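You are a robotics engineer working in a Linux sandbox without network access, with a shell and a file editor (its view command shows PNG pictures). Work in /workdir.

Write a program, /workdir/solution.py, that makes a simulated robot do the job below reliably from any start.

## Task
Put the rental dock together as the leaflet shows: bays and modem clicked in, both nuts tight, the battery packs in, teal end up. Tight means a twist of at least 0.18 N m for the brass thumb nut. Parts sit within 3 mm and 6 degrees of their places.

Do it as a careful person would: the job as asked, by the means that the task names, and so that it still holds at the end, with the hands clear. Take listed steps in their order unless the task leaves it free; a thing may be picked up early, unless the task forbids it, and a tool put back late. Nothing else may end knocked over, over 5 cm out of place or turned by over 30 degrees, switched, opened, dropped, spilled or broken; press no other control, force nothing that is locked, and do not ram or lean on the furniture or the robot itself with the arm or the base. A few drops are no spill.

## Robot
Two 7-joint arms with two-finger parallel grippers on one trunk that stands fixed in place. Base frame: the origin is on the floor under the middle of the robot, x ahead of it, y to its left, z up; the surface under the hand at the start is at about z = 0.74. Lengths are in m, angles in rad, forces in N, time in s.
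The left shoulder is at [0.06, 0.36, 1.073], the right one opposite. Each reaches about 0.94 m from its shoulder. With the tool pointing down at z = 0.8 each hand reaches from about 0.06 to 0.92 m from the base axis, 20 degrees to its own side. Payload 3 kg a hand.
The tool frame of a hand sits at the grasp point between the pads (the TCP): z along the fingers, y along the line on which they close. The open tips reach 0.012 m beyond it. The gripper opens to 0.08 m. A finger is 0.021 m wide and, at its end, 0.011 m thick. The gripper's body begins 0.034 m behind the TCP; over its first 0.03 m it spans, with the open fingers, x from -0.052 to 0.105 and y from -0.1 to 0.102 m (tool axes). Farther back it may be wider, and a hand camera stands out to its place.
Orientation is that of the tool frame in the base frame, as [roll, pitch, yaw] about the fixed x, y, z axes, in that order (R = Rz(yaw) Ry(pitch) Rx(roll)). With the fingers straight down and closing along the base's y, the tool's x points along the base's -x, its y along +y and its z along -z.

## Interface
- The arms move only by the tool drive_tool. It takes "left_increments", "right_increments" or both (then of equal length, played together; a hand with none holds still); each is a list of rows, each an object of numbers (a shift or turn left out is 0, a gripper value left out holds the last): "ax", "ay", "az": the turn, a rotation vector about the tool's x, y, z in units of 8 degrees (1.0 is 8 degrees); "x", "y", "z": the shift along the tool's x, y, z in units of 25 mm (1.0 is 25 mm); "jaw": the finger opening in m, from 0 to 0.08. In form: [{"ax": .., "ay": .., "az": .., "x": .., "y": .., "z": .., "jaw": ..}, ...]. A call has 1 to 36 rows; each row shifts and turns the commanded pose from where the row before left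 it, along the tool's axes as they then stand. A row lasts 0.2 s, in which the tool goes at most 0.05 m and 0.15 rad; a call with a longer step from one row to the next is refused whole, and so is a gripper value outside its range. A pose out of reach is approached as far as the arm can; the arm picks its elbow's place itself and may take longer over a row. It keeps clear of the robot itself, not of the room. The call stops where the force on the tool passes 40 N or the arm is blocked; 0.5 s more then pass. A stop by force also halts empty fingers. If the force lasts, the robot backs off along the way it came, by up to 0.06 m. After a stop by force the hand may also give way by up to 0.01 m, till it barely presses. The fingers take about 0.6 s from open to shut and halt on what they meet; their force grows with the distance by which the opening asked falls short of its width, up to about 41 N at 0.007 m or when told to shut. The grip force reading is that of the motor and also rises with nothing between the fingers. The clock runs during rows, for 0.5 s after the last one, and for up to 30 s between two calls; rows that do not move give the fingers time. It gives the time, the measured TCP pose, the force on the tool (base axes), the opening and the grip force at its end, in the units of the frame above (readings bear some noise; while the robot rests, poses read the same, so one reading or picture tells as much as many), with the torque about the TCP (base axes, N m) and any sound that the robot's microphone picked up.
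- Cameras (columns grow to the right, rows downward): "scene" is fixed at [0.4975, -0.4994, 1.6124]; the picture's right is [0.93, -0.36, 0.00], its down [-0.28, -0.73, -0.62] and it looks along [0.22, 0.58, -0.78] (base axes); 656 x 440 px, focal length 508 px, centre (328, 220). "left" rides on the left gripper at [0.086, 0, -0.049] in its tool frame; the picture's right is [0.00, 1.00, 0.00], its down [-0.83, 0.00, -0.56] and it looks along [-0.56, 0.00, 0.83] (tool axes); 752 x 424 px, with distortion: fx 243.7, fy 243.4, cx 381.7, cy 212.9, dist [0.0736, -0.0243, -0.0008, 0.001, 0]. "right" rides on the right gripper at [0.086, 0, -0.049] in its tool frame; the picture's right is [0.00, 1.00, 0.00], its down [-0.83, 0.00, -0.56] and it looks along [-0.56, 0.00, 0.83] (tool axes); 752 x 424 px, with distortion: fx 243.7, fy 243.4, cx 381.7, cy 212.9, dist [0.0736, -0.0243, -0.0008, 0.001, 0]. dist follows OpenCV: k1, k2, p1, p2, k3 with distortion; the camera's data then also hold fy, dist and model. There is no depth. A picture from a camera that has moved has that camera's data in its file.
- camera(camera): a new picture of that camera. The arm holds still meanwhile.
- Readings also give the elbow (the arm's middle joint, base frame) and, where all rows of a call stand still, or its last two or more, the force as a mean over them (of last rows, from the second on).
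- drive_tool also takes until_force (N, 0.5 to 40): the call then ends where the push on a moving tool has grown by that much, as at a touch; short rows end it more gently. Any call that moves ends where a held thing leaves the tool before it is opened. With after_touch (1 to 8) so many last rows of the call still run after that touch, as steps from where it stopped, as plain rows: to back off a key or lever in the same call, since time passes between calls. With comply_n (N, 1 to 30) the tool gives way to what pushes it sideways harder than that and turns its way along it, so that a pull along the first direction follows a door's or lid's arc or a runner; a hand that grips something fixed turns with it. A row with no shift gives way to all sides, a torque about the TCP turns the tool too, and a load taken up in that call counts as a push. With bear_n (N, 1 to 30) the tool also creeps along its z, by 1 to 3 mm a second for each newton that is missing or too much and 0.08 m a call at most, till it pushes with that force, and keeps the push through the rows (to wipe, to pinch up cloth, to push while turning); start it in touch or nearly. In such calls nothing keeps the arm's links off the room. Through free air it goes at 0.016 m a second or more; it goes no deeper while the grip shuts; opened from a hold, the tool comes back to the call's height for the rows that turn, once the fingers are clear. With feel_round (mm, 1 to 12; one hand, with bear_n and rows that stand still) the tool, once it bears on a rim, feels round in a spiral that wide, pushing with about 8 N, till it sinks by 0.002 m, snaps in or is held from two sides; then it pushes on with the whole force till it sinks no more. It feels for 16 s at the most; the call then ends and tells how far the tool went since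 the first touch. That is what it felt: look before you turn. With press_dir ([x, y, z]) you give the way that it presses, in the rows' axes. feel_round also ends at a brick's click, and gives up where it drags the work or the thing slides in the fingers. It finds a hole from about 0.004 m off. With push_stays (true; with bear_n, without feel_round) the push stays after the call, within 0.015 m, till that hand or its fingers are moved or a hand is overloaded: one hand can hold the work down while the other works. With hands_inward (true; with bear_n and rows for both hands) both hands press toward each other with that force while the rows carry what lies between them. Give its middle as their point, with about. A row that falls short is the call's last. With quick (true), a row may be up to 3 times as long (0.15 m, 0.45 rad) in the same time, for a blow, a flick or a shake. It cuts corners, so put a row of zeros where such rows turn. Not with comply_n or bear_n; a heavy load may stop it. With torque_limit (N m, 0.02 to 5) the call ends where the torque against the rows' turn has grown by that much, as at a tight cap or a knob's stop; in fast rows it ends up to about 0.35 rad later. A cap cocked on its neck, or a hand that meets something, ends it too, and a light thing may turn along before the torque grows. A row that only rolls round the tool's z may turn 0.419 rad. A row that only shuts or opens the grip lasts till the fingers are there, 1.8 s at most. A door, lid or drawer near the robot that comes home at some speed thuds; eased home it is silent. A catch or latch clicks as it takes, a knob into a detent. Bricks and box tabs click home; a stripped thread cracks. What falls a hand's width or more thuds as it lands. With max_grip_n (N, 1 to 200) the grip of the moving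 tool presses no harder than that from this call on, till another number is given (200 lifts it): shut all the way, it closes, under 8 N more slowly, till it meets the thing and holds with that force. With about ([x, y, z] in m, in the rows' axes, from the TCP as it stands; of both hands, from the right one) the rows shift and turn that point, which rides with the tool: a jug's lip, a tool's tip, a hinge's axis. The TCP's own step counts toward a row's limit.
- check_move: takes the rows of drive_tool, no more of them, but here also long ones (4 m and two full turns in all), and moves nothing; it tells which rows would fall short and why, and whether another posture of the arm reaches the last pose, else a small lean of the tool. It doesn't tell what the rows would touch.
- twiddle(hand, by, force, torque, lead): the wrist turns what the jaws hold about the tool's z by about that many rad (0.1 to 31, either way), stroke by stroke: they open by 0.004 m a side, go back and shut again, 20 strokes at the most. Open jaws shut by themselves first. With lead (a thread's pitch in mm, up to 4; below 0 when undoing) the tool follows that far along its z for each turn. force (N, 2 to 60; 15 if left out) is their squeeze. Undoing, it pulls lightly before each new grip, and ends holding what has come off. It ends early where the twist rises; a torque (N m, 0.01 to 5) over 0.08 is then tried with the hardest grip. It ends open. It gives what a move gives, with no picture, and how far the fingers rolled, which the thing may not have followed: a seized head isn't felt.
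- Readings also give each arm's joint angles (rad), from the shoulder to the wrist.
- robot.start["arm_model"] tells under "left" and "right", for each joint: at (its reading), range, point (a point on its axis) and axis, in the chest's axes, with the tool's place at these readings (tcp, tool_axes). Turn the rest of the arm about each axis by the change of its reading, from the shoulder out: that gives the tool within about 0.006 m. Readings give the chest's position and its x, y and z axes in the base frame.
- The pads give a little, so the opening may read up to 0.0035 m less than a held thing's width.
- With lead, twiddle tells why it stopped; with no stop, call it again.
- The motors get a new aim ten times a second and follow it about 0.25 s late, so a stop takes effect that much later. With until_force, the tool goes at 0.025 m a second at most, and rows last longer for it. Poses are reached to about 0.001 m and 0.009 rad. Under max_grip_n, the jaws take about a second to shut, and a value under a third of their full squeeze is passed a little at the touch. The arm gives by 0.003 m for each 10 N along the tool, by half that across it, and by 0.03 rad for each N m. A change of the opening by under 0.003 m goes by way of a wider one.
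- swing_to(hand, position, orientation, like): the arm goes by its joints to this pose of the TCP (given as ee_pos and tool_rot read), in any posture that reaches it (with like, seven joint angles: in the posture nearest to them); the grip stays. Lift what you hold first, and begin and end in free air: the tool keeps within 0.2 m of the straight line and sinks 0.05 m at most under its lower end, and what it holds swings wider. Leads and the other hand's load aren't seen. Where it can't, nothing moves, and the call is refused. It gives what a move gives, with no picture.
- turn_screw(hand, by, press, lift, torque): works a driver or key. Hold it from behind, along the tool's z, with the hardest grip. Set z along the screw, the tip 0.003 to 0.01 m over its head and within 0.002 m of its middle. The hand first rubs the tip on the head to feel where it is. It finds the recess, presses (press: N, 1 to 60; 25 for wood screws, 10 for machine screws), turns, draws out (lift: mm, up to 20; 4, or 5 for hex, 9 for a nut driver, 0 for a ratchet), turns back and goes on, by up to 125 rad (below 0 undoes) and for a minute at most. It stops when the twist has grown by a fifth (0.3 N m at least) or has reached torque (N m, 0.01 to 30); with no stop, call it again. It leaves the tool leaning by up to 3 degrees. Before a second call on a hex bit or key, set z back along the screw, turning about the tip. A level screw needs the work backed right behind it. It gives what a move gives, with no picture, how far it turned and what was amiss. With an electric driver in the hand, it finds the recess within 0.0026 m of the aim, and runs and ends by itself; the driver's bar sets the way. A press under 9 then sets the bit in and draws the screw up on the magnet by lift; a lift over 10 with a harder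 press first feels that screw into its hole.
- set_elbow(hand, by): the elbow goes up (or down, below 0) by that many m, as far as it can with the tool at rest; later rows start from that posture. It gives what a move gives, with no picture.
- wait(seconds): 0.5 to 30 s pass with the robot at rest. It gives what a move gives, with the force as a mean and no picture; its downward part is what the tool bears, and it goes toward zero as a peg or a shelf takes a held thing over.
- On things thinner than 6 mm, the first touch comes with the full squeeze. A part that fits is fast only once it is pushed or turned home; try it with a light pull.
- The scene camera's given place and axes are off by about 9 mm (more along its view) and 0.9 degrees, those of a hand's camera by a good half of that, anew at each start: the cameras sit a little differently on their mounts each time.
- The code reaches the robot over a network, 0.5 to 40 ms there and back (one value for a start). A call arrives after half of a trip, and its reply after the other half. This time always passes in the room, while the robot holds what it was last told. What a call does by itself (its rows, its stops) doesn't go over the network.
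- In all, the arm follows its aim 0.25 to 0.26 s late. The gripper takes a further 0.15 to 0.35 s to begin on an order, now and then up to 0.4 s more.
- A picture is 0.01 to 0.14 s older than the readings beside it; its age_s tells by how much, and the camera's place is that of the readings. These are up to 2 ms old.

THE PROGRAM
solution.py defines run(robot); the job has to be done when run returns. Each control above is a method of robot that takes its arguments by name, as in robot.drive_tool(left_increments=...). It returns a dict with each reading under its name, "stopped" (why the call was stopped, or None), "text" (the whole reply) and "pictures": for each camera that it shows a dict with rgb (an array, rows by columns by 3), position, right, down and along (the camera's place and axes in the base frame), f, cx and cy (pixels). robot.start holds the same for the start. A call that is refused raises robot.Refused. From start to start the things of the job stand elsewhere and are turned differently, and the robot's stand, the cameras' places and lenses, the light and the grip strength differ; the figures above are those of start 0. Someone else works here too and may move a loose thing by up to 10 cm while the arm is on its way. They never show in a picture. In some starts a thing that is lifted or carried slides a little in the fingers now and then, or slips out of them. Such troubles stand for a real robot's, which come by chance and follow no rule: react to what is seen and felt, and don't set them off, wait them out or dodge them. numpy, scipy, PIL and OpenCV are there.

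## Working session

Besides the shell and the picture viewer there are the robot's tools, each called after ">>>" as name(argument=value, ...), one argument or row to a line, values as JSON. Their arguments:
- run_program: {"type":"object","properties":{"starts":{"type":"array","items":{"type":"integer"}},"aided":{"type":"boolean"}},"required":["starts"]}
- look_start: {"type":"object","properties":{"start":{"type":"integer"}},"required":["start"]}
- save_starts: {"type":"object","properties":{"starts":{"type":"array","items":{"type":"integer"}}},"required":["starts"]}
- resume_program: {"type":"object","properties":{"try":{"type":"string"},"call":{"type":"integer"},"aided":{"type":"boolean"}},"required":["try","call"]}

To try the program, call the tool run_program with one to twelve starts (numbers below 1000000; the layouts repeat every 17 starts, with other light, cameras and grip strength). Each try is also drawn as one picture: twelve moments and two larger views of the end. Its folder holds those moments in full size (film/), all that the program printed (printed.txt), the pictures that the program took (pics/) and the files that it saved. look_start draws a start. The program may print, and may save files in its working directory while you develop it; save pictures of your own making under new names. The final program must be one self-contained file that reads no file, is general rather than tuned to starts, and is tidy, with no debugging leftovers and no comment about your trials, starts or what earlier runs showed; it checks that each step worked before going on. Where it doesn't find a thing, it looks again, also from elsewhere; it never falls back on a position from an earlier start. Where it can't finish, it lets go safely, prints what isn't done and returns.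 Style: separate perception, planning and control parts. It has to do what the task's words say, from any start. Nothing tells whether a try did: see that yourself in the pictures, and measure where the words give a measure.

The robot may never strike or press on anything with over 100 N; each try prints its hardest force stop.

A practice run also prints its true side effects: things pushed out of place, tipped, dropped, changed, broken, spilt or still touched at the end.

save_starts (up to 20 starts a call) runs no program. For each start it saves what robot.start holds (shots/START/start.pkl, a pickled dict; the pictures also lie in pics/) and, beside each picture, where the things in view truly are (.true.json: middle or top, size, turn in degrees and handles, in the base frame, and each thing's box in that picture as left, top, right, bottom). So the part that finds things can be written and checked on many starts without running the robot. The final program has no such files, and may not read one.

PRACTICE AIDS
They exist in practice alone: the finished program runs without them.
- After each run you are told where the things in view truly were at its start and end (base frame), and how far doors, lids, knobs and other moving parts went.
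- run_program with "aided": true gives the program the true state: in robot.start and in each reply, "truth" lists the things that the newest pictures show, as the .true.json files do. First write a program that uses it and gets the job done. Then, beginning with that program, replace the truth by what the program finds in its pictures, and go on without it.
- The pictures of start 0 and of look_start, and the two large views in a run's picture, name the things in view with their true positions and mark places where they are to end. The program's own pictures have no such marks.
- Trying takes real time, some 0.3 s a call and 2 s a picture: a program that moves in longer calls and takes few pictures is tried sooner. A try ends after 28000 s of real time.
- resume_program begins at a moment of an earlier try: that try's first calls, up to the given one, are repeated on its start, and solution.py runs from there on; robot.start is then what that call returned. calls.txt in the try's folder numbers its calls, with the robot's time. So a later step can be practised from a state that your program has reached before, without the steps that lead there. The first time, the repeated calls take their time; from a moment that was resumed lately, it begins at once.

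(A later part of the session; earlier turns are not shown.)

View /workdir/tmp/a.png

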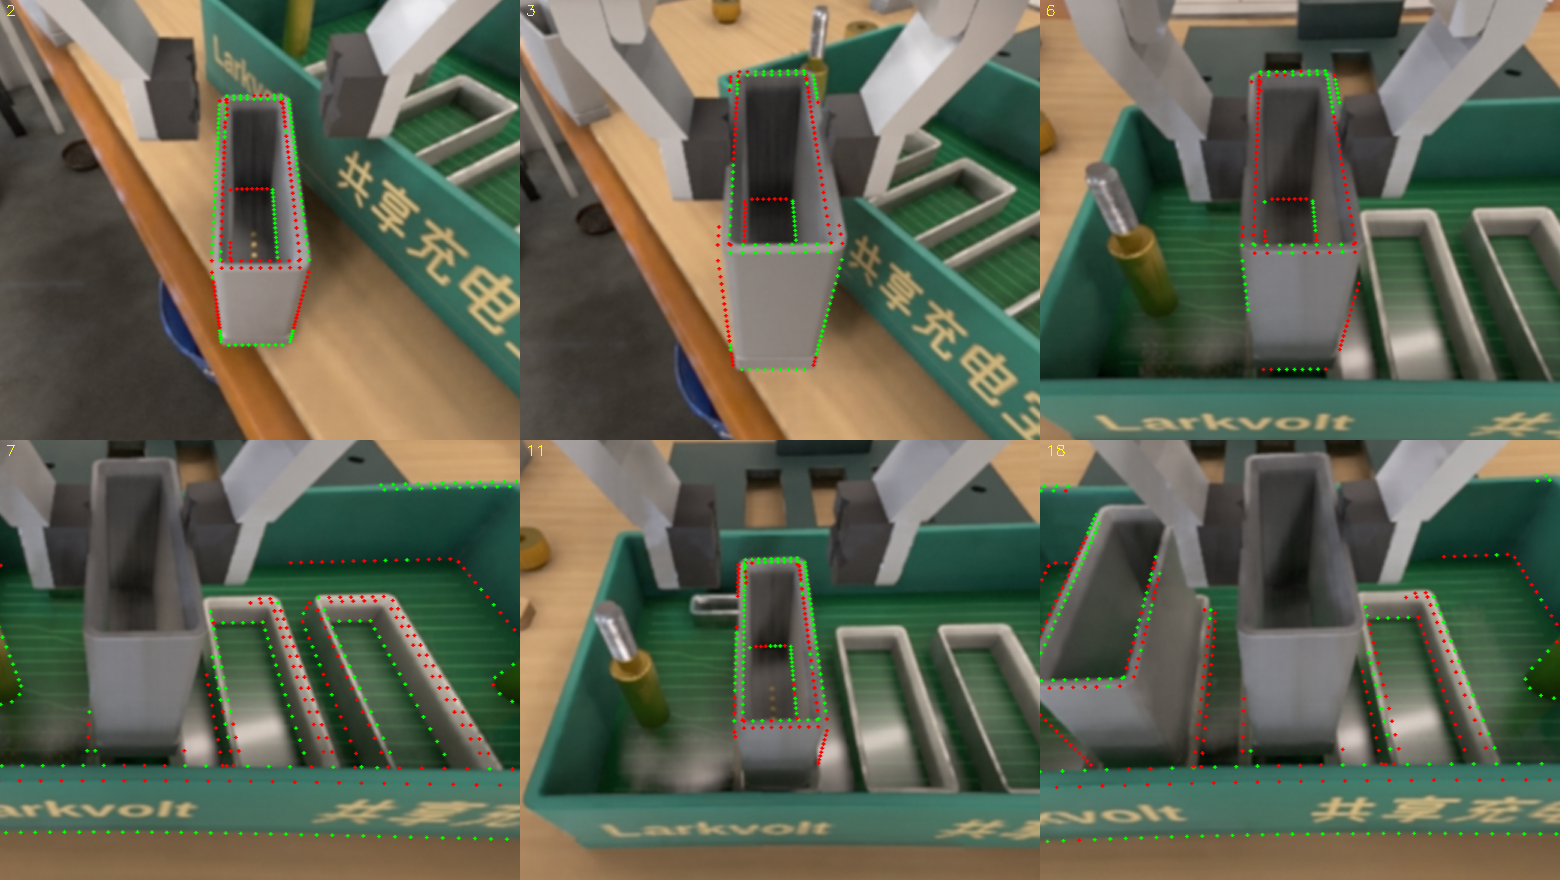

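```bash
cd /workdir && ls && wc -l src/*.py dev/*.py && cat mk.py && cat src/00_geometry.py src/10_kit.py
```

```text
dev
mk.py
pics
runs
shots
solution.py
src
start0
summ.py
tmp
    75 src/00_geometry.py
   189 src/10_kit.py
   514 src/20_perception.py
   308 src/30_planning.py
   161 src/40_control.py
   297 src/50_job.py
    55 dev/ba.py
    83 dev/base.py
    27 dev/e1.py
    30 dev/e10.py
    19 dev/e11.py
    24 dev/e12.py
    21 dev/e13.py
    19 dev/e14.py
    38 dev/e15.py
    16 dev/e16.py
    38 dev/e17.py
    47 dev/e18.py
    21 dev/e19.py
    17 dev/e2.py
    42 dev/e3.py
    52 dev/e4.py
    27 dev/e5.py
    45 dev/e6.py
    31 dev/e7.py
    21 dev/e8.py
    15 dev/e9.py
    93 dev/hook.py
   176 dev/lib.py
    89 dev/meas.py
    13 dev/mont.py
    26 dev/ortho.py
    18 dev/p1.py
    14 dev/p2.py
    50 dev/shapes.py
    13 dev/sheet.py
    11 dev/show.py
    19 dev/t1.py
     7 dev/t2.py
    20 dev/t3.py
    20 dev/t4.py
    31 dev/t5.py
    17 dev/t6.py
     9 dev/t7.py
    15 dev/t8.py
  2873 total
import sys,glob,pickle,base64
# mk.py final | dev [stop=NAME] [resume=RUNDIR:STATE] [extra=FILE]
s=''.join(open(f).read() for f in sorted(glob.glob('/workdir/src/*.py')))
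o=dict(a.split('=') for a in sys.argv[2:])
if sys.argv[1]=='dev':
    s+=open('/workdir/dev/hook.py').read()
    if 'stop' in o: s+='_STOP=%r\n'%o['stop']
    if 'resume' in o:
        d,k=o['resume'].split(':'); st=pickle.load(open(f'/workdir/runs/{d}/dev.pkl','rb'))['states'][int(k)]
        s+='_RESUME=%r\n'%base64.b64encode(pickle.dumps(st)); print('resume at call',st['calls'],st['step'])
    if 'extra' in o: s+=open(o['extra']).read()
open('/workdir/solution.py','w').write(s); exec(compile(s,'solution.py','exec'),{})
"""Puts the power bank rental dock together.

The file has five parts: geometry, the kit's drawings, perception, planning and control.
The job itself, which ties them together, stands at the end.
"""
from collections import namedtuple
from functools import lru_cache
from heapq import merge
from itertools import groupby, islice, product

import cv2
import numpy as np
from scipy.spatial.transform import Rotation

# ======================================================================================
# Geometry: poses are 4 x 4 matrices, lengths are in metres, angles in radians.
# ======================================================================================

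MM = 0.001
X, Y, Z = np.eye(3)


def shift(vector):
    pose = np.eye(4)
    pose[:3, 3] = vector
    return pose


def turn(rotation_vector):
    pose = np.eye(4)
    pose[:3, :3] = cv2.Rodrigues(np.asarray(rotation_vector, float))[0]
    return pose


def inverse(pose):
    result = np.eye(4)
    result[:3, :3] = pose[:3, :3].T
    result[:3, 3] = -pose[:3, 3] @ pose[:3, :3]
    return result


def apply(pose, points):
    return np.asarray(points) @ pose[:3, :3].T + pose[:3, 3]


def nudge(step):
    """The pose of a small step given as shift and rotation vector."""
    return shift(step[:3]) @ turn(step[3:])


def rotation_between(first, second):
    """Rotation vector, in the first pose's axes, that turns it into the second."""
    return Rotation.from_matrix(first[:3, :3].T @ second[:3, :3]).as_rotvec()


def unit(vectors):
    return vectors / np.maximum(np.linalg.norm(vectors, axis=-1, keepdims=True), 1e-12)


def dot(first, second):
    return np.einsum("...i,...i->...", first, second)


def wrap(angle, period=2 * np.pi):
    return (angle + period / 2) % period - period / 2


def heading(pose):
    return np.arctan2(pose[1, 0], pose[0, 0])


def tilt(pose):
    return np.arccos(np.clip(pose[2, 2], -1, 1))


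# ======================================================================================
# The kit's drawings, in millimetres. A shape's origin is the middle of its underside and
# its axes are those of the finished dock: x to the back, y to the left, z up.
# ======================================================================================

COLOURS = {
    "room": (75, 70, 64), "wood": (178, 134, 88), "table": (135, 77, 36),
    "teal": (48, 122, 103), "circuit": (43, 78, 47), "steel": (150, 146, 138),
    "grey": (140, 133, 128), "yellow": (230, 180, 52), "brass": (140, 106, 40), "knurl": (190, 120, 26),
    "green": (52, 66, 62), "black": (30, 29, 27), "card": (238, 206, 135),
    "bore": (85, 58, 20), "plug": (100, 85, 70), "hand": (1, 1, 1),
}
MATERIALS = list(COLOURS)

Solid = namedtuple("Solid", "material low high round")
Edges = namedtuple("Edges", "point along first second radius solid")


def box(material, middle, size, bottom, top, round_=False):
    middle, half = np.array(middle, float), np.array(size, float) / 2
    return [Solid(MATERIALS.index(material), np.r_[middle - half, bottom] * MM,
                  np.r_[middle + half, top] * MM, round_)]


def cylinder(material, middle, diameter, bottom, top):
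    return box(material, middle, (diameter, diameter), bottom, top, True)


def tube(material, middle, size, wall, bottom, top):
    (x, y), (length, width) = middle, size
    return [solid for side in (-0.5, 0.5) for solid in
            box(material, (x + side * (length - wall), y), (wall, width), bottom, top)
            + box(material, (x, y + side * (width - wall)), (length, wall), bottom, top)]


def box_edges(solid, spacing, radius):
    """Points along a box's rounded edges, each with the normals of its two faces."""
    middle, half = (solid.low + solid.high) / 2, (solid.high - solid.low) / 2
    axes = np.eye(3)
    for a, sign_b, sign_c in product(range(3), (-1, 1), (-1, 1)):
        span = half[a] - 2.5 * MM
        first, second = sign_b * axes[a - 1], sign_c * axes[a - 2]
        if span > 0.6 * MM:
            for place in np.linspace(-span, span, 2 + int(2 * span / spacing)):
                yield (middle + (first + second) * (half - radius) + place * axes[a],
                       axes[a], first, second, radius)


def cylinder_edges(solid, spacing, radius):
    """Points on a cylinder's rims, and on its axis for the outline of its side."""
    middle, half = (solid.low + solid.high) / 2, (solid.high - solid.low) / 2
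    for angle in np.linspace(0, 2 * np.pi, max(10, int(7 * half[0] / spacing)), endpoint=False):
        out = np.array([np.cos(angle), np.sin(angle), 0])
        for face in (Z, -Z):
            yield middle + (out + face) * (half - radius), np.cross(Z, out), out, face, radius
    span = half[2] - 2.5 * MM
    if span > 0.6 * MM:
        for place, along in product(np.linspace(-span, span, 2 + int(2 * span / spacing)), (Z, -Z)):
            yield middle + place * Z, along, 0 * Z, 0 * Z, half[0]


class Shape:
    """A union of boxes and upright cylinders, with sample points along its edges."""

    def __init__(self, solids, spacing=3.0, rounding=0.3):
        self.materials, self.lows, self.highs, self.rounds = map(np.array, zip(*solids))
        self.low, self.high = self.lows.min(0), self.highs.max(0)
        self.middle, self.size = (self.low + self.high) / 2, self.high - self.low
        samples = [(*edge, index) for index, solid in enumerate(solids) for edge in
                   (cylinder_edges if solid.round else box_edges)(solid, spacing * MM, rounding * MM)]
        self.edges = edges = Edges(*map(np.array, zip(*samples)))
        self.corners = edges.point + edges.radius[:, None] * (edges.first + edges.second)


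class Part(Shape):
    """A part of the kit. Its hull, of one colour class, is what the search looks for;
    half_turn says that it is the same when turned by 180 degrees about its z."""

    def __init__(self, name, solids, hull, spacing, rounding, half_turn=True):
        super().__init__(solids, spacing, rounding)
        self.name, self.half_turn = name, half_turn
        self.hull = Shape(hull, max(hull[0].high - hull[0].low) / MM / 4, 0)
        self.round = hull[0].round


class Thing:
    """A shape at a pose in the robot's base frame."""

    def __init__(self, shape, pose):
        self.shape, self.pose = shape, pose

    @property
    def middle(self):
        return apply(self.pose, self.shape.middle)

    @property
    def points(self):
        return apply(self.pose, self.shape.corners)

    @property
    def bottom(self):
        return self.points[:, 2].min()


def at(place, height=0):
    return shift(np.r_[place, height] * MM)


ORIGIN = (0, 0)
BAY_PLACES = [(-15, 45), (-15, 0), (-15, -45)]
STUD_PLACES = [(-15, 95), (-15, -95)]
MODEM_PLACE, SIGN_PLACE = (44, 70), (48.1, 0)
FLOOR, RIM, SOCKET_TOP, MODEM_SOCKET_TOP, STUD_TOP = 12, 46, 23, 20.5, 71
PLATE, HOLDER_TOP, BAY_FLOOR = 6, 26, 8

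CASE = Part(
    "case",
    tube("teal", ORIGIN, (130.4, 230.6), 3.8, 0, RIM) + box("circuit", ORIGIN, (124, 224), 1, FLOOR)
    + [wall for place in BAY_PLACES for wall in tube("steel", place, (77.3, 30.6), 2.5, FLOOR, SOCKET_TOP)]
    + tube("steel", MODEM_PLACE, (12.7, 26.5), 1.8, FLOOR, MODEM_SOCKET_TOP)
    + [solid for place in STUD_PLACES for solid in
       cylinder("brass", place, 13.3, FLOOR, RIM - 0.6) + cylinder("steel", place, 7.6, RIM - 0.6, STUD_TOP - 1)],
    box("teal", ORIGIN, (130, 230), 0, RIM), 5, 0, half_turn=False)
COVER = Part(
    "cover",
    box("green", (-58.2, 0), (13.8, 230.5), 0, PLATE) + box("green", (43.2, 0), (43.8, 230.5), 0, PLATE)
    + [solid for side in (-1, 1) for solid in
       box("green", (0, side * 22.5), (130.2, 19.3), 0, PLATE)
       + box("green", (0, side * 86.55), (130.2, 57.4), 0, PLATE)]
    + [hole for place in STUD_PLACES for hole in cylinder("black", place, 9.9, PLATE - 1, PLATE + 0.05)]
    + tube("green", SIGN_PLACE, (18, 71), 5, PLATE, HOLDER_TOP)
    + box("black", SIGN_PLACE, (8, 61), PLATE, PLATE + 1),
    box("green", ORIGIN, (130, 230), 0, PLATE), 5, 0.3, half_turn=False)
BAY = Part("bay", tube("grey", ORIGIN, (70.2, 23.4), 2.3, 0, 50) + box("grey", ORIGIN, (66, 19), 0, 2)
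           + box("black", ORIGIN, (65, 18), 2, BAY_FLOOR), box("grey", ORIGIN, (70, 23), 0, 50), 2.5, 0.5)
MODEM = Part("modem", box("yellow", ORIGIN, (14, 30), 10, 31) + box("plug", ORIGIN, (6, 20.3), 0, 10),
             box("yellow", ORIGIN, (14, 30), 10, 31), 1.5, 1.3)
NUT = Part("nut", cylinder("knurl", ORIGIN, 26.2, 5, 16) + cylinder("brass", ORIGIN, 26.1, 4.95, 16.05)
           + cylinder("brass", ORIGIN, 16.3, 0, 5) + cylinder("bore", ORIGIN, 8.5, -0.05, 16.1),
           cylinder("brass", ORIGIN, 26, 5, 16), 1.5, 0.15)
SIGN = Part("sign", box("card", ORIGIN, (3.3, 56), 0, 110), box("card", ORIGIN, (3.3, 56), 0, 110),
            3, 0.25, half_turn=False)
PACK = Part("pack", box("black", ORIGIN, (61.7, 14.6), 0, 118) + box("teal", ORIGIN, (61.7, 14.6), 118, 120)
            + box("teal", ORIGIN, (52, 14.7), 68, 113), box("black", ORIGIN, (62, 15), 0, 120), 3, 1.2)
KIT = {CASE: 1, COVER: 1, PACK: 3, SIGN: 1, BAY: 3, MODEM: 1, NUT: 2}

# The work board with its rails and stands, on its table; the origin is the case's place on it.
BOARD_AREA = np.array([[-125, -380], [295, 380]]) * MM
BOARD = Shape(
    box("wood", (85, 0), (420, 760), -8, 0) + box("table", (250, 0), (790, 800), -30, -8)
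    + box("wood", (170, 70), (100, 8), 0, 10) + box("wood", (170, -70), (100, 8), 0, 10)
    + tube("wood", (50, 160), (14, 28), 3, 0, 8) + tube("wood", (165, -260), (15, 67), 5, 0, 25)
    + [wall for y in (-180, -235, -290) for wall in tube("wood", (-25, y), (74, 27), 3.5, 0, 28)], 8)


STANDS = {PACK: [at((-25, y)) for y in (-180, -235, -290)], SIGN: [at((165, -260))]}
LEAFLET = Shape(box("card", (405, 0), (200, 800), 0, 300), 50)
BOARD_LEVEL, BOARD_THICKNESS, RAIL_HEIGHT = 0.748, 8 * MM, 10 * MM

# The leaflet's steps. A part goes to a place in the case, or in the part of the step that
# is its host. It meets the first rim at the height entry above that place and is past
# all rims below the height inside; push seats it.
Step = namedtuple("Step", "name part host place entry inside push")
STEPS = (
    [Step(f"bay {n}", BAY, None, at(place, FLOOR), (SOCKET_TOP - FLOOR) * MM, 7 * MM, 25)
     for n, place in enumerate(BAY_PLACES, 1)]
    + [Step("modem", MODEM, None, at(MODEM_PLACE, FLOOR), (MODEM_SOCKET_TOP - FLOOR) * MM, 5.5 * MM, 25),
       Step("cover", COVER, None, at(ORIGIN, RIM), (STUD_TOP - RIM) * MM, 3 * MM, 0)]
    + [Step(f"nut {n}", NUT, None, at(place, RIM + PLATE), (STUD_TOP - RIM - PLATE) * MM, 11 * MM, 0)
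       for n, place in enumerate(STUD_PLACES, 1)]
    + [Step("sign", SIGN, "cover", at(SIGN_PLACE, PLATE), (HOLDER_TOP - PLATE) * MM, 4 * MM, 0)]
    + [Step(f"pack {n}", PACK, f"bay {n}", at(ORIGIN, BAY_FLOOR), (50 - BAY_FLOOR) * MM, 4 * MM, 0) for n in (1, 2, 3)])
THREAD_LEAD, THREAD_LENGTH = 1.25 * MM / (2 * np.pi), 7.5 * MM

# The gripper in its tool frame: boxes and balls for its body, a finger's thickness from root to tip.
HAND = Shape(box("hand", ORIGIN, (64, 204), -125, -33) + box("hand", ORIGIN, (92, 50), -125, -44)
             + box("hand", (7, 0), (122, 94), -125, -48)
             + box("hand", (89, 0), (42, 32), -110, -49) + box("hand", ORIGIN, (120, 120), -280, -125), 100)
HAND_BALLS, BALL_RADIUS = np.array([(0, y, -74) for y in (-57, -25, 25, 57)]) * MM, 50 * MM
FINGER_PROFILE = [(27, -40, -13), (24, -13, -9), (19, -9, -4), (15.5, -4, 1), (13.5, 1, 6), (12, 6, 12)]
WIDEST = 0.08


def finger_shape(opening, margin=0):
    """Both fingers, oversize by a margin in millimetres on all but their inner faces."""
    inner = opening / MM / 2
    return Shape([solid for side in (-1, 1) for thickness, back, front in FINGER_PROFILE for solid in
                  box("hand", (0, side * (inner + thickness / 2 + margin)),
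                      (21 + 2 * margin, thickness + 2 * margin), back, front + margin)], 100)
```

```bash
cd /workdir && cat src/20_perception.py
```

```text
# ======================================================================================
# Perception: the drawings are fitted to the hand cameras' pictures.
# ======================================================================================

OPPONENT = np.array([[0.25, 0.25, 0.25], [0.707, 0, -0.707], [-0.408, 0.816, -0.408]], np.float32)
PALETTE = np.array(list(COLOURS.values()), np.float32)
HAND_MATERIAL = MATERIALS.index("hand")
FARTHEST = 0.55  # pictures from farther away than this tell too little


def tone(rgb):
    """Brightness and two colour ratios, all as logarithms."""
    return np.log(np.maximum(rgb, 0) + 6) @ OPPONENT.T


class Camera:
    """A hand's camera; mount is how it sits compared with what the robot reports."""

    def __init__(self):
        self.mount = np.eye(4)
        self.gain = np.ones(3, np.float32)


class View:
    """One picture, balanced on the board's wood, with the fingers that show in it."""

    def __init__(self, picture, camera, fingers):
        self.camera, self.fingers = camera, fingers
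        self.reported = shift(picture["position"])
        axes = np.column_stack([picture["right"], picture["down"], picture["along"]])
        self.reported[:3, :3] = Rotation.from_matrix(axes).as_matrix()
        self.focal = np.array([picture["f"], picture.get("fy", picture["f"])])
        self.centre = np.array([picture["cx"], picture["cy"]]) - 0.5
        self.distortion = np.array(picture.get("dist", np.zeros(5)), float)
        rgb = cv2.GaussianBlur(np.asarray(picture["rgb"], np.float32), (0, 0), 0.6)
        red, green, blue = rgb[::4, ::4].reshape(-1, 3).T
        wood = (red > 60) & (abs(green - 0.76 * red) < 0.1 * red) & (abs(blue - 0.5 * red) < 0.14 * red)
        if wood.sum() > 1500:
            seen = np.array([np.percentile(channel[wood], 70) for channel in (red, green, blue)])
            camera.gain = (COLOURS["wood"] / seen).astype(np.float32)
        self.rgb = rgb * camera.gain

    @property
    def pose(self):
        return self.reported @ self.camera.mount

    def project(self, points):
        """Pixel places of points; those behind the camera land far outside the picture."""
        local = apply(inverse(self.pose), points)
        depth = np.maximum(local[..., 2], 1e-3)
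        x, y = local[..., 0] / depth, local[..., 1] / depth
        k1, k2, p1, p2 = self.distortion[:4]
        r2 = np.minimum(x * x + y * y, 3.6)
        radial = 1 + r2 * (k1 + k2 * r2)
        return self.centre + self.focal * np.stack([x * radial + 2 * p1 * x * y + p2 * (r2 + 2 * x * x),
                                                    y * radial + 2 * p2 * x * y + p1 * (r2 + 2 * y * y)], -1)

    def rays(self, step):
        """Directions through a grid of pixels."""
        height, width = self.rgb.shape[:2]
        grid = np.stack(np.meshgrid(np.arange(0, width, step), np.arange(0, height, step)), -1) + (step - 1) / 2
        flat = cv2.undistortPoints(((grid - self.centre) / self.focal).reshape(-1, 1, 2), np.eye(3), self.distortion)
        return unit(np.dstack([flat.reshape(grid.shape), np.ones(grid.shape[:2])])) @ self.pose[:3, :3].T

    def contains(self, pixels, border=0):
        height, width = self.rgb.shape[:2]
        return ((pixels >= border) & (pixels <= np.array([width, height]) - 1 - border)).all(-1)


Hits = namedtuple("Hits", "distance material owner solid normal")


def cast(things, origin, directions):
    """What each ray from the origin meets first."""
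    count = len(directions)
    hits = Hits(np.full(count, np.inf), np.zeros(count, int), np.full(count, -1), np.full(count, -1),
                np.tile(Z, (count, 1)))
    for owner, thing in enumerate(things):
        shape = thing.shape
        start, rays = apply(inverse(thing.pose), origin), directions @ thing.pose[:3, :3] + 1e-12
        a, b = (shape.low - start) / rays, (shape.high - start) / rays
        chosen = np.flatnonzero(np.minimum(a, b).max(1) < np.maximum(a, b).min(1))
        if not len(chosen):
            continue
        rays = rays[chosen]
        a, b = (shape.lows - start) / rays[:, None], (shape.highs - start) / rays[:, None]
        near, far = np.minimum(a, b), np.maximum(a, b)
        offsets = (start - (shape.lows + shape.highs) / 2)[:, :2]
        for k in np.flatnonzero(shape.rounds):
            square = dot(rays[:, :2], rays[:, :2])
            closest = -rays[:, :2] @ offsets[k] / square
            radius = (shape.highs[k, 0] - shape.lows[k, 0]) / 2
            half = np.sqrt(np.maximum(closest ** 2 - (offsets[k] @ offsets[k] - radius ** 2) / square, 0))
            near[:, k, :2], far[:, k, :2] = (closest - half)[:, None], (closest + half)[:, None]
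        entry = near.max(2)
        entry[(entry >= far.min(2)) | (entry <= 0)] = np.inf
        solid, distance = entry.argmin(1), entry.min(1)
        nearer = np.flatnonzero(distance < hits.distance[chosen])
        chosen, solid, distance, rays = chosen[nearer], solid[nearer], distance[nearer], rays[nearer]
        axis = near[nearer, solid].argmax(1)
        normal = -np.eye(3)[axis] * np.sign(rays)
        curved = shape.rounds[solid] & (axis < 2)
        normal[curved, :2] = unit(offsets[solid] + rays[:, :2] * distance[:, None])[curved]
        hits.distance[chosen], hits.material[chosen] = distance, shape.materials[solid]
        hits.owner[chosen], hits.solid[chosen] = owner, solid
        hits.normal[chosen] = normal @ thing.pose[:3, :3].T
    return hits


def tone_step(inside, outside):
    """The change of tone across edges; between materials, brightness counts only if it differs much."""
    inner, outer = (tone(PALETTE[hits.material] * (0.65 + 0.35 * np.maximum(hits.normal[:, 2:], -0.4)))
                    for hits in (inside, outside))
    step = outer - inner
    step[:, 0] *= np.where(inside.material == outside.material, 1, np.clip(2.5 * abs(step[:, 0]) - 0.9, 0, 1))
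    return step


Outline = namedtuple("Outline", "points pixels normals contrast")


def edge_aspect(edges, eye):
    """For edges seen from eye: the way across each in the picture, and how many of its faces show."""
    to_eye = unit(eye[..., None, :] - edges.point)
    across = unit(np.cross(edges.along, to_eye))
    across[dot(across, edges.first + edges.second) < 0] *= -1
    faces = 1 * (dot(edges.first, to_eye) > 0) + (dot(edges.second, to_eye) > 0) + ~edges.first.any(1)
    return across, faces * (abs(dot(edges.along, to_eye)) < 0.97)


def outline(thing, view, others):
    """The points of a thing's edges that should show in a view, with the colour step there."""
    edges, eye = thing.shape.edges, view.pose[:3, 3]
    across, faces = edge_aspect(edges, apply(inverse(thing.pose), eye))
    corner, crease = edges.first + edges.second, faces[:, None] == 2
    points = apply(thing.pose, edges.point + edges.radius[:, None] * np.where(crease, unit(corner), across))
    keep = (faces > 0) & view.contains(view.project(points), 5) & (np.linalg.norm(points - eye, axis=1) < FARTHEST)
    sharp = apply(thing.pose, edges.point + edges.radius[:, None]
                  * np.where(corner.any(1)[:, None], corner, across))[keep]
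    points = points[keep]
    across, along = (vectors[keep] @ thing.pose[:3, :3].T for vectors in (across, edges.along))
    distance = np.linalg.norm(sharp - eye, axis=1)
    aside = across * distance[:, None] / view.focal[0]
    scene = [thing, *others, *view.fingers]
    inside, outside = (cast(scene, eye, unit(sharp + side * aside - eye)) for side in (-1, 1))
    contrast = tone_step(inside, outside)
    shows = (inside.owner == 0) & (outside.distance > distance - 5 * MM) & (inside.solid == edges.solid[keep])
    shows &= (outside.material != HAND_MATERIAL) & (np.linalg.norm(contrast, axis=1) > 0.08)
    points, across, along = points[shows], across[shows], along[shows]
    pixels = view.project(points)
    normals = unit(view.project(points + 1e-4 * along) - pixels)[:, ::-1] * (1, -1)
    normals[dot(normals, view.project(points + 1e-4 * across) - pixels) < 0] *= -1
    return Outline(points, pixels, normals, contrast[shows])


def find_edges(view, line, reach):
    """How far along its normal each outline point finds its colour step, and whether it does."""
    if not len(line.points):
        return np.zeros(0), np.zeros(0, bool)
    places = np.arange(-reach - 1.5, reach + 1.6, 0.5)
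    grid = line.pixels[:, None] + places[:, None] * line.normals[:, None]
    sideways = line.normals[:, None, ::-1] * (1, -1)
    profile = sum(cv2.remap(view.rgb, (grid + side * sideways).astype(np.float32), None, cv2.INTER_CUBIC)
                  for side in (-1, 0, 1)) / 3
    light, tones, places = profile ** 2 @ OPPONENT.T, tone(profile), places[3:-3]
    strength = np.linalg.norm(light[:, 3:-1] - light[:, 1:-3], axis=2)
    before, here, after = strength[:, :-2], strength[:, 1:-1], strength[:, 2:]
    contrast = line.contrast[:, None]
    evidence = dot(tones[:, 6:] - tones[:, :-6], contrast) / dot(contrast, contrast)
    peaks = (here >= before) & (here > after) & (evidence > 0.2)
    merit = np.where(peaks, np.minimum(evidence, 0.8) * np.sqrt(here), 0) * np.exp(-(places / reach) ** 2)
    rows, best = np.arange(len(merit)), merit.argmax(1)
    before, here, after = before[rows, best], here[rows, best], after[rows, best]
    return places[best] + 0.25 * (before - after) / np.minimum(before - 2 * here + after, -1e-6), peaks[rows, best]


def outlines(things, view, others):
    """The joint outline of things that may hide each other."""
    lines = [outline(thing, view, [other for other in (*things, *others) if other is not thing]) for thing in things]
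    return Outline(*map(np.concatenate, zip(*lines)))


def agreement(things, views, others):
    """How many points of the things' outline the pictures confirm, and how many they should."""
    confirmed = []
    for view in views:
        offsets, found = find_edges(view, outlines(things, view, others), 2)
        confirmed.extend(found & (abs(offsets) < 1.2))
    return sum(confirmed), len(confirmed)


MOUNT_SPREAD = np.array([8 * MM] * 3 + [0.015] * 3)


def refine(things, views, others, spread, reaches=(4, 2, 2), frame=None, cameras=()):
    """Moves things as one, and the mounts of the cameras named, till their outline lies on the edges.

    spread tells how far they may shift along and turn about the axes of frame."""
    frame = shift(things[0].middle) if frame is None else frame
    within, mounts = [inverse(frame) @ thing.pose for thing in things], [camera.mount for camera in cameras]
    stiffness = np.diag(np.concatenate([spread] + [MOUNT_SPREAD] * len(cameras)) ** -2.0)
    state = np.zeros(len(stiffness))
    for reach in reaches:
        gaps, slopes = [], []
        for view in views:
            line = outlines(things, view, others)
            offsets, found = find_edges(view, line, reach)
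            points, pixels, normals = line.points[found], line.pixels[found], line.normals[found]
            gradient = np.stack([dot(view.project(points + 1e-5 * axis) - pixels, normals) / 1e-5
                                 for axis in (X, Y, Z)], -1)
            moved = frame @ shift(state[:3])
            movers = [(moved, 1)] + [(view.pose, -(camera is view.camera)) for camera in cameras]
            slopes.append(np.hstack([sign * part @ pose[:3, :3] for pose, sign in movers
                                     for part in (gradient, np.cross(points - pose[:3, 3], gradient))]))
            gaps.append(offsets[found])
        gaps, slopes = np.concatenate(gaps), np.concatenate(slopes)
        step = np.zeros(len(state))
        for scale in np.geomspace(reach, 0.35 * reach, 8):
            weights = 1 / (1 + ((gaps - slopes @ step) / scale) ** 2) ** 2
            information = slopes.T @ (slopes * weights[:, None]) + stiffness
            step = np.linalg.solve(information, slopes.T @ (weights * gaps) - stiffness @ state)
        state += step
        for thing, pose in zip(things, within):
            thing.pose = frame @ nudge(state[:6]) @ pose
        for index, (camera, mount) in enumerate(zip(cameras, mounts), 1):
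            camera.mount = mount @ nudge(state[6 * index:6 * index + 6])


def colour_mask(part, rgb):
    """Which pixels have the colours of a part."""
    red, green, blue = np.moveaxis(rgb + 3, -1, 0)
    greenish, bluish = np.log(green / red), np.log(blue / green)
    if part in (MODEM, NUT):
        return (bluish < -0.6) & (greenish < -0.05) & (greenish > -0.4 + 0.17 * np.minimum(bluish + 0.7, 0))
    if part is PACK:
        return (bluish > -0.36) & ((greenish > 0.45) | (green < 58) & (greenish > -0.24))
    if part is COVER:
        return (greenish > 0.02) & (greenish < 0.55) & (bluish > -0.17) & (green < 120)
    if part is SIGN:
        return (greenish > -0.21) & (bluish < -0.24) & (bluish > -0.6) & (green > 70) & (greenish < 0.1)
    if part is BAY:
        return (abs(greenish + 0.05) < 0.13) & (bluish > -0.24)
    return greenish > 0.42


class Silhouettes:
    """Scores many poses of a part at once: its colour should lie inside its hull's outline only."""

    CELL = 6

    def __init__(self, part, views, others):
        self.part, self.maps = part, []
        alike = np.flatnonzero(colour_mask(part, PALETTE))
        for view in views:
            rays = view.rays(self.CELL)
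            hits = cast([thing for thing in others if thing.shape is not BOARD] + view.fingers,
                        view.pose[:3, 3], rays.reshape(-1, 3))
            confusing = (np.isin(hits.material, alike) | (hits.material == HAND_MATERIAL)) & (hits.owner >= 0)
            depth = np.where(confusing, 0, hits.distance + 8 * MM).reshape(rays.shape[:2]).astype(np.float32)
            mask = cv2.blur(colour_mask(part, view.rgb).astype(np.float32), (2, 2))
            self.maps.append((view, mask, cv2.erode(depth, np.ones((2, 2)))))

    def _read(self, view, mask, depth, points):
        pixels = view.project(points) + 1
        shows = view.contains(pixels)
        column, row = np.moveaxis(np.where(shows[..., None], pixels, 0).astype(int), -1, 0)
        shows &= np.linalg.norm(points - view.pose[:3, 3], axis=-1) < depth[row // self.CELL, column // self.CELL]
        return mask[row, column], shows

    def presence(self, points):
        """The share of the views that show the part's colour at each point."""
        readings = [self._read(*maps, points) for maps in self.maps]
        return sum(value * shows for value, shows in readings) / (sum(shows for _, shows in readings) + 0.3)

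    def score(self, poses, margin):
        edges, total, weight = self.part.hull.edges, np.zeros(len(poses)), np.zeros(len(poses))
        rotations, places = poses[:, :3, :3], poses[:, None, :3, 3]
        for view, mask, depth in self.maps:
            eyes = ((view.pose[:3, 3] - places) @ rotations)[:, 0]
            distance = np.linalg.norm(eyes - self.part.hull.middle, axis=1)
            across, faces = edge_aspect(edges, eyes)
            pose, edge = np.nonzero((faces == 1) & (distance < FARTHEST)[:, None])
            points, across = (np.einsum("nij,nj->ni", rotations[pose], vectors)
                              for vectors in (edges.point[edge], across[pose, edge]))
            points += places[pose, 0] + edges.radius[edge, None] * across
            aside = across * np.maximum(margin, 2 * distance[pose, None] / view.focal[0])
            (inner, inner_shows), (outer, outer_shows) = (self._read(view, mask, depth, points + side * aside)
                                                          for side in (-1, 1))
            counts = (inner_shows & outer_shows) * np.minimum(0.3 / distance[pose], 1.3) ** 2
            total += np.bincount(pose, counts * (inner - outer), len(poses))
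            weight += np.bincount(pose, counts, len(poses))
        return total / np.maximum(weight + 1, len(edges.point) * (0.12 + 0.04 * len(self.maps)))

    def climb(self, pose, spread, frame=None, rounds=6, count=160):
        """A random search round a pose, narrowing down; returns the best pose and its score."""
        random = np.random.default_rng(0)
        frame = shift(apply(pose, self.part.hull.middle)) if frame is None else frame
        within, best = inverse(frame) @ pose, np.zeros(6)
        for scale in np.geomspace(1, 0.12, rounds):
            steps = best + random.normal(size=(count, 6)) * spread * scale
            steps[0] = best
            moves = np.tile(np.eye(4), (count, 1, 1))
            moves[:, :3, :3], moves[:, :3, 3] = Rotation.from_rotvec(steps[:, 3:]).as_matrix(), steps[:, :3]
            margin = np.clip(scale * max(spread[:3]), 1.5 * MM, 0.3 * np.median(self.part.hull.size))
            scores = self.score(frame @ moves @ within, margin)
            best = steps[scores.argmax()]
        return frame @ nudge(best) @ within, scores.max()


def resting_turns(part):
    """The ways a part's hull can lie."""
    upright, on_x_face, on_y_face = np.eye(4), turn(Y * np.pi / 2), turn(X * np.pi / 2)
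    return {CASE: [upright], COVER: [upright], SIGN: [upright, on_x_face],
            NUT: [upright, on_y_face]}.get(part, [upright, on_x_face, on_y_face])


def lookalikes(part, pose):
    """The poses of a part that give its hull the same place."""
    middle = shift(part.hull.middle)
    axes = [0 * Z] + [Z] * (not part.half_turn) + [X] * (part in (BAY, MODEM, NUT, PACK))
    return [pose @ middle @ turn(axis * np.pi) @ inverse(middle) for axis in axes]


def rough_poses(silhouettes, area, levels, count):
    """The best few poses on a grid over an area, for a part resting at one of the levels."""
    part = silhouettes.part
    step = np.clip(np.median(part.hull.size) / 8, 4 * MM, 12 * MM)
    grid = np.stack(np.meshgrid(*(np.arange(low, high, step) for low, high in area.T), [0]), -1).reshape(-1, 3)
    probes = np.array([0 * X] + [X, Y, -X, -Y] * (part in (CASE, COVER))) * 40 * MM
    poses = []
    for lying, level in product(resting_turns(part), set(levels)):
        lying = shift(Z * (level - apply(lying, part.corners)[:, 2].min())) @ lying
        middle = apply(lying, part.hull.middle)
        presence = silhouettes.presence(grid[:, None] + middle[2] * Z + probes).max(1)
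        likely = np.argsort(-presence)[:min(500, (presence > 0.4).sum())]
        stands_round = part.round and tilt(lying) < 0.1
        for yaw in [0] if stands_round else np.arange(0, np.pi, np.clip(3 * step / max(part.size), 0.15, 0.3)):
            batch = np.tile(turn(Z * yaw) @ shift(middle * (-1, -1, 0)) @ lying, (len(likely), 1, 1))
            batch[:, :3, 3] += grid[likely]
            poses.extend(batch)
    if not poses:
        return []
    poses = np.array(poses)
    scores = np.concatenate([silhouettes.score(chunk, step) for chunk in np.array_split(poses, len(poses) // 2000 + 1)])
    middles = poses[:, :3, :3] @ part.hull.middle + poses[:, :3, 3]
    best = []
    while len(best) < count and scores.max() > 0.25:
        best.append(poses[scores.argmax()])
        alike = abs(poses[:, 2, :3] @ best[-1][2, :3]) > 0.7
        scores[alike & (np.linalg.norm(middles - middles[scores.argmax()], axis=1) < 0.02)] = 0
    return best


FREE = np.array([3 * MM, 3 * MM, 3 * MM, 0.05, 0.05, 0.08])
RESTING = np.array([3 * MM, 3 * MM, 0.2 * MM, 0.001, 0.001, 0.08])
GRIPPED = np.array([3 * MM, 0.2 * MM, 3 * MM, 0.005, 0.08, 0.005])


def share(things, views, others):
    """The part of the things' outline that the pictures confirm."""
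    confirmed, expected = agreement(things, views, others)
    return confirmed / max(expected, 20)


def laid_flat(thing, levels):
    """The thing set exactly on the face and level that it nearly lies on, or None."""
    axis = abs(thing.pose[2, :3]).argmax()
    up = thing.pose[:3, axis] * np.sign(thing.pose[2, axis])
    if up[2] < np.cos(0.2):
        return None
    middle = shift(thing.middle)
    flat = Thing(thing.shape, middle @ turn(unit(np.cross(up, Z)) * np.arccos(min(up[2], 1)))
                 @ inverse(middle) @ thing.pose)
    drop = min(np.array(levels) - flat.bottom, key=abs)
    flat.pose = shift(Z * drop) @ flat.pose
    return flat if abs(drop) < 4 * MM else None


def best_fit(part, pose, views, others, levels):
    """Of the poses that look like the one given, the one that fits the edges best, and its share."""
    results = []
    for rank, guess in enumerate(sorted(lookalikes(part, pose), key=lambda pose: round(tilt(pose)))):
        free = Thing(part, guess)
        refine([free], views, others, FREE, (4, 3, 2))
        flat = laid_flat(free, levels)
        if flat:
            refine([flat], views, others, RESTING, (3, 2))
        for thing, favour in ((flat, 0.06), (free, 0)):
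            if thing and thing.bottom > min(levels) - 12 * MM:
                confirmed, expected = agreement([thing], views, others)
                results.append(((confirmed - (0.4 - favour + 0.02 * rank) * expected), thing,
                                confirmed / max(expected, 20)))
    return max(results, key=lambda result: result[0])[1:] if results else (None, 0)


Sighting = namedtuple("Sighting", "quality thing")


def overlap(first, second):
    """Whether the middle of either thing lies in the other's hull."""
    return any((abs(apply(inverse(a.pose), apply(b.pose, b.shape.hull.middle)) - a.shape.hull.middle)
                < a.shape.hull.size / 2 + 5 * MM).all() for a, b in ((first, second), (second, first)))


def search(part, views, others, area, levels):
    """Sightings of a part that rests at one of the levels in an area."""
    silhouettes = Silhouettes(part, views, others)
    sway = min(0.35, 8 * MM / max(part.size))
    spread = np.array([5 * MM, 5 * MM, 5 * MM, sway, sway, 0.12])
    guesses = rough_poses(silhouettes, area, levels, 4 + 3 * KIT[part])
    sightings = []
    for pose, score in sorted((silhouettes.climb(pose, spread, rounds=4) for pose in guesses), key=lambda c: -c[1]):
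        rivals = [quality for quality, thing in sightings if overlap(thing, Thing(part, pose))]
        if score < 0.45 or len(rivals) > 2 or max(rivals, default=0) > 0.75:
            continue
        thing, confirmed = best_fit(part, silhouettes.climb(pose, spread / 2)[0], views, others, levels)
        if thing:
            outlined = max(silhouettes.score(thing.pose[None], 2 * MM)[0], 0)
            sightings.append(Sighting(np.sqrt(confirmed * outlined), thing))
    return sightings


class World:
    """What is known of the work: the board, the case, the loose parts and those built in."""

    SEEN = 0.38  # the least share of confirmed outline with which a thing counts as there

    def __init__(self):
        self.board = self.case = None
        self.loose, self.built = [], {}

    def around(self, thing=None):
        return [other for other in (self.board, self.case, *self.built.values(), *self.loose) if other is not thing]

    def host(self, step):
        return self.built[step.host] if step.host else self.case

    def goal(self, step):
        """Where a step's part is to sit; a host that is the same half turned counts as facing like the case."""
        host = self.host(step).pose
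        yaw = heading(self.case.pose) + wrap(heading(host) - heading(self.case.pose), np.pi)
        return shift(host[:3, 3]) @ turn(Z * yaw) @ step.place

    def missing(self):
        known = [thing.shape for thing in self.around()]
        return [part for part, count in KIT.items() if known.count(part) < count]

    def spot_case(self, views):
        """Finds the case roughly anywhere in front of the robot."""
        sightings = search(CASE, views, [], np.array([[0.4, -0.5], [1.0, 0.5]]), [BOARD_LEVEL])
        if sightings:
            self.case = max(sightings, key=lambda sighting: sighting.quality).thing
            if self.case.pose[0, 0] < 0:
                self.case.pose = self.case.pose @ turn(Z * np.pi)
            self.board = Thing(BOARD, self.case.pose)
        return bool(sightings)

    def calibrate(self, views, wider_views):
        """Finds the case and the cameras' mounts together, from views all round the case."""
        cameras = list(dict.fromkeys(view.camera for view in views))
        spread = np.array([0.02, 0.02, 0.01, 0.0005, 0.0005, 0.1])
        self.case.pose = shift(np.r_[self.case.pose[:2, 3], BOARD_LEVEL]) @ turn(Z * heading(self.case.pose))
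        for camera in cameras:
            own = [view for view in views if view.camera is camera]
            refine([self.case], own, [], spread, (14, 10, 7, 5, 3, 3, 2, 2), cameras=[camera])
        refine([self.case], views + wider_views, [], spread, (3, 2, 2), cameras=cameras)
        self.board.pose = self.case.pose
        return all(share([self.case], [view for view in views if view.camera is camera], []) > 0.55
                   for camera in cameras)

    def expect_in_stands(self):
        self.loose = [Thing(part, self.board.pose @ place) for part, places in STANDS.items() for place in places]

    def follow(self, thing, views, spread=RESTING, frame=None):
        """Fits a thing anew near its last pose, the case with all that is built into it.

        Tells whether the pictures show it there."""
        group = [thing, *self.built.values()] if thing is self.case else [thing]
        others = [other for other in self.around() if other not in group]
        results = []
        for favour in (1.1, 1):
            trial = [Thing(member.shape, member.pose) for member in group]
            if favour == 1 and thing is not self.case:
                trial[0].pose = Silhouettes(thing.shape, views, others).climb(thing.pose, 2 * spread, frame)[0]
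            refine(trial, views, others, spread, (4, 2, 2) if favour > 1 else (9, 5, 3, 2), frame)
            results.append((favour * share(trial, views, others), trial))
            if results[0][0] > 0.9:
                break
        confirmed, trial = max(results, key=lambda result: result[0])
        if confirmed > self.SEEN:
            for member, fitted in zip(group, trial):
                spin = rotation_between(member.pose, fitted.pose)[2] * member.shape.round
                member.pose = fitted.pose @ turn(Z * -spin)
        return confirmed > self.SEEN

    def drop_absent(self, views):
        """Forgets the loose things that the pictures should show but do not."""
        for thing in list(self.loose):
            confirmed, expected = agreement([thing], views, self.around(thing))
            if expected >= 30 and confirmed < self.SEEN * expected and not self.follow(thing, views):
                self.loose.remove(thing)

    def take_stock(self, views):
        """Checks what is known against the pictures and searches them for what is missing."""
        self.drop_absent(views)
        level = self.board.pose[2, 3]
        area = self.board.pose[:2, 3] + BOARD_AREA + [[-0.03], [0.03]]
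        for group in ([COVER], [PACK, SIGN], [BAY], [MODEM, NUT]):
            sightings = [sighting for part in group if part in self.missing() for sighting in
                         search(part, views, self.around(), area, [level, level + RAIL_HEIGHT * (part is COVER)])]
            for quality, thing in sorted(sightings, key=lambda sighting: -sighting.quality):
                taken = any(overlap(thing, other) for other in self.loose)
                if quality > self.SEEN and thing.shape in self.missing() and not taken:
                    self.loose.append(thing)
```

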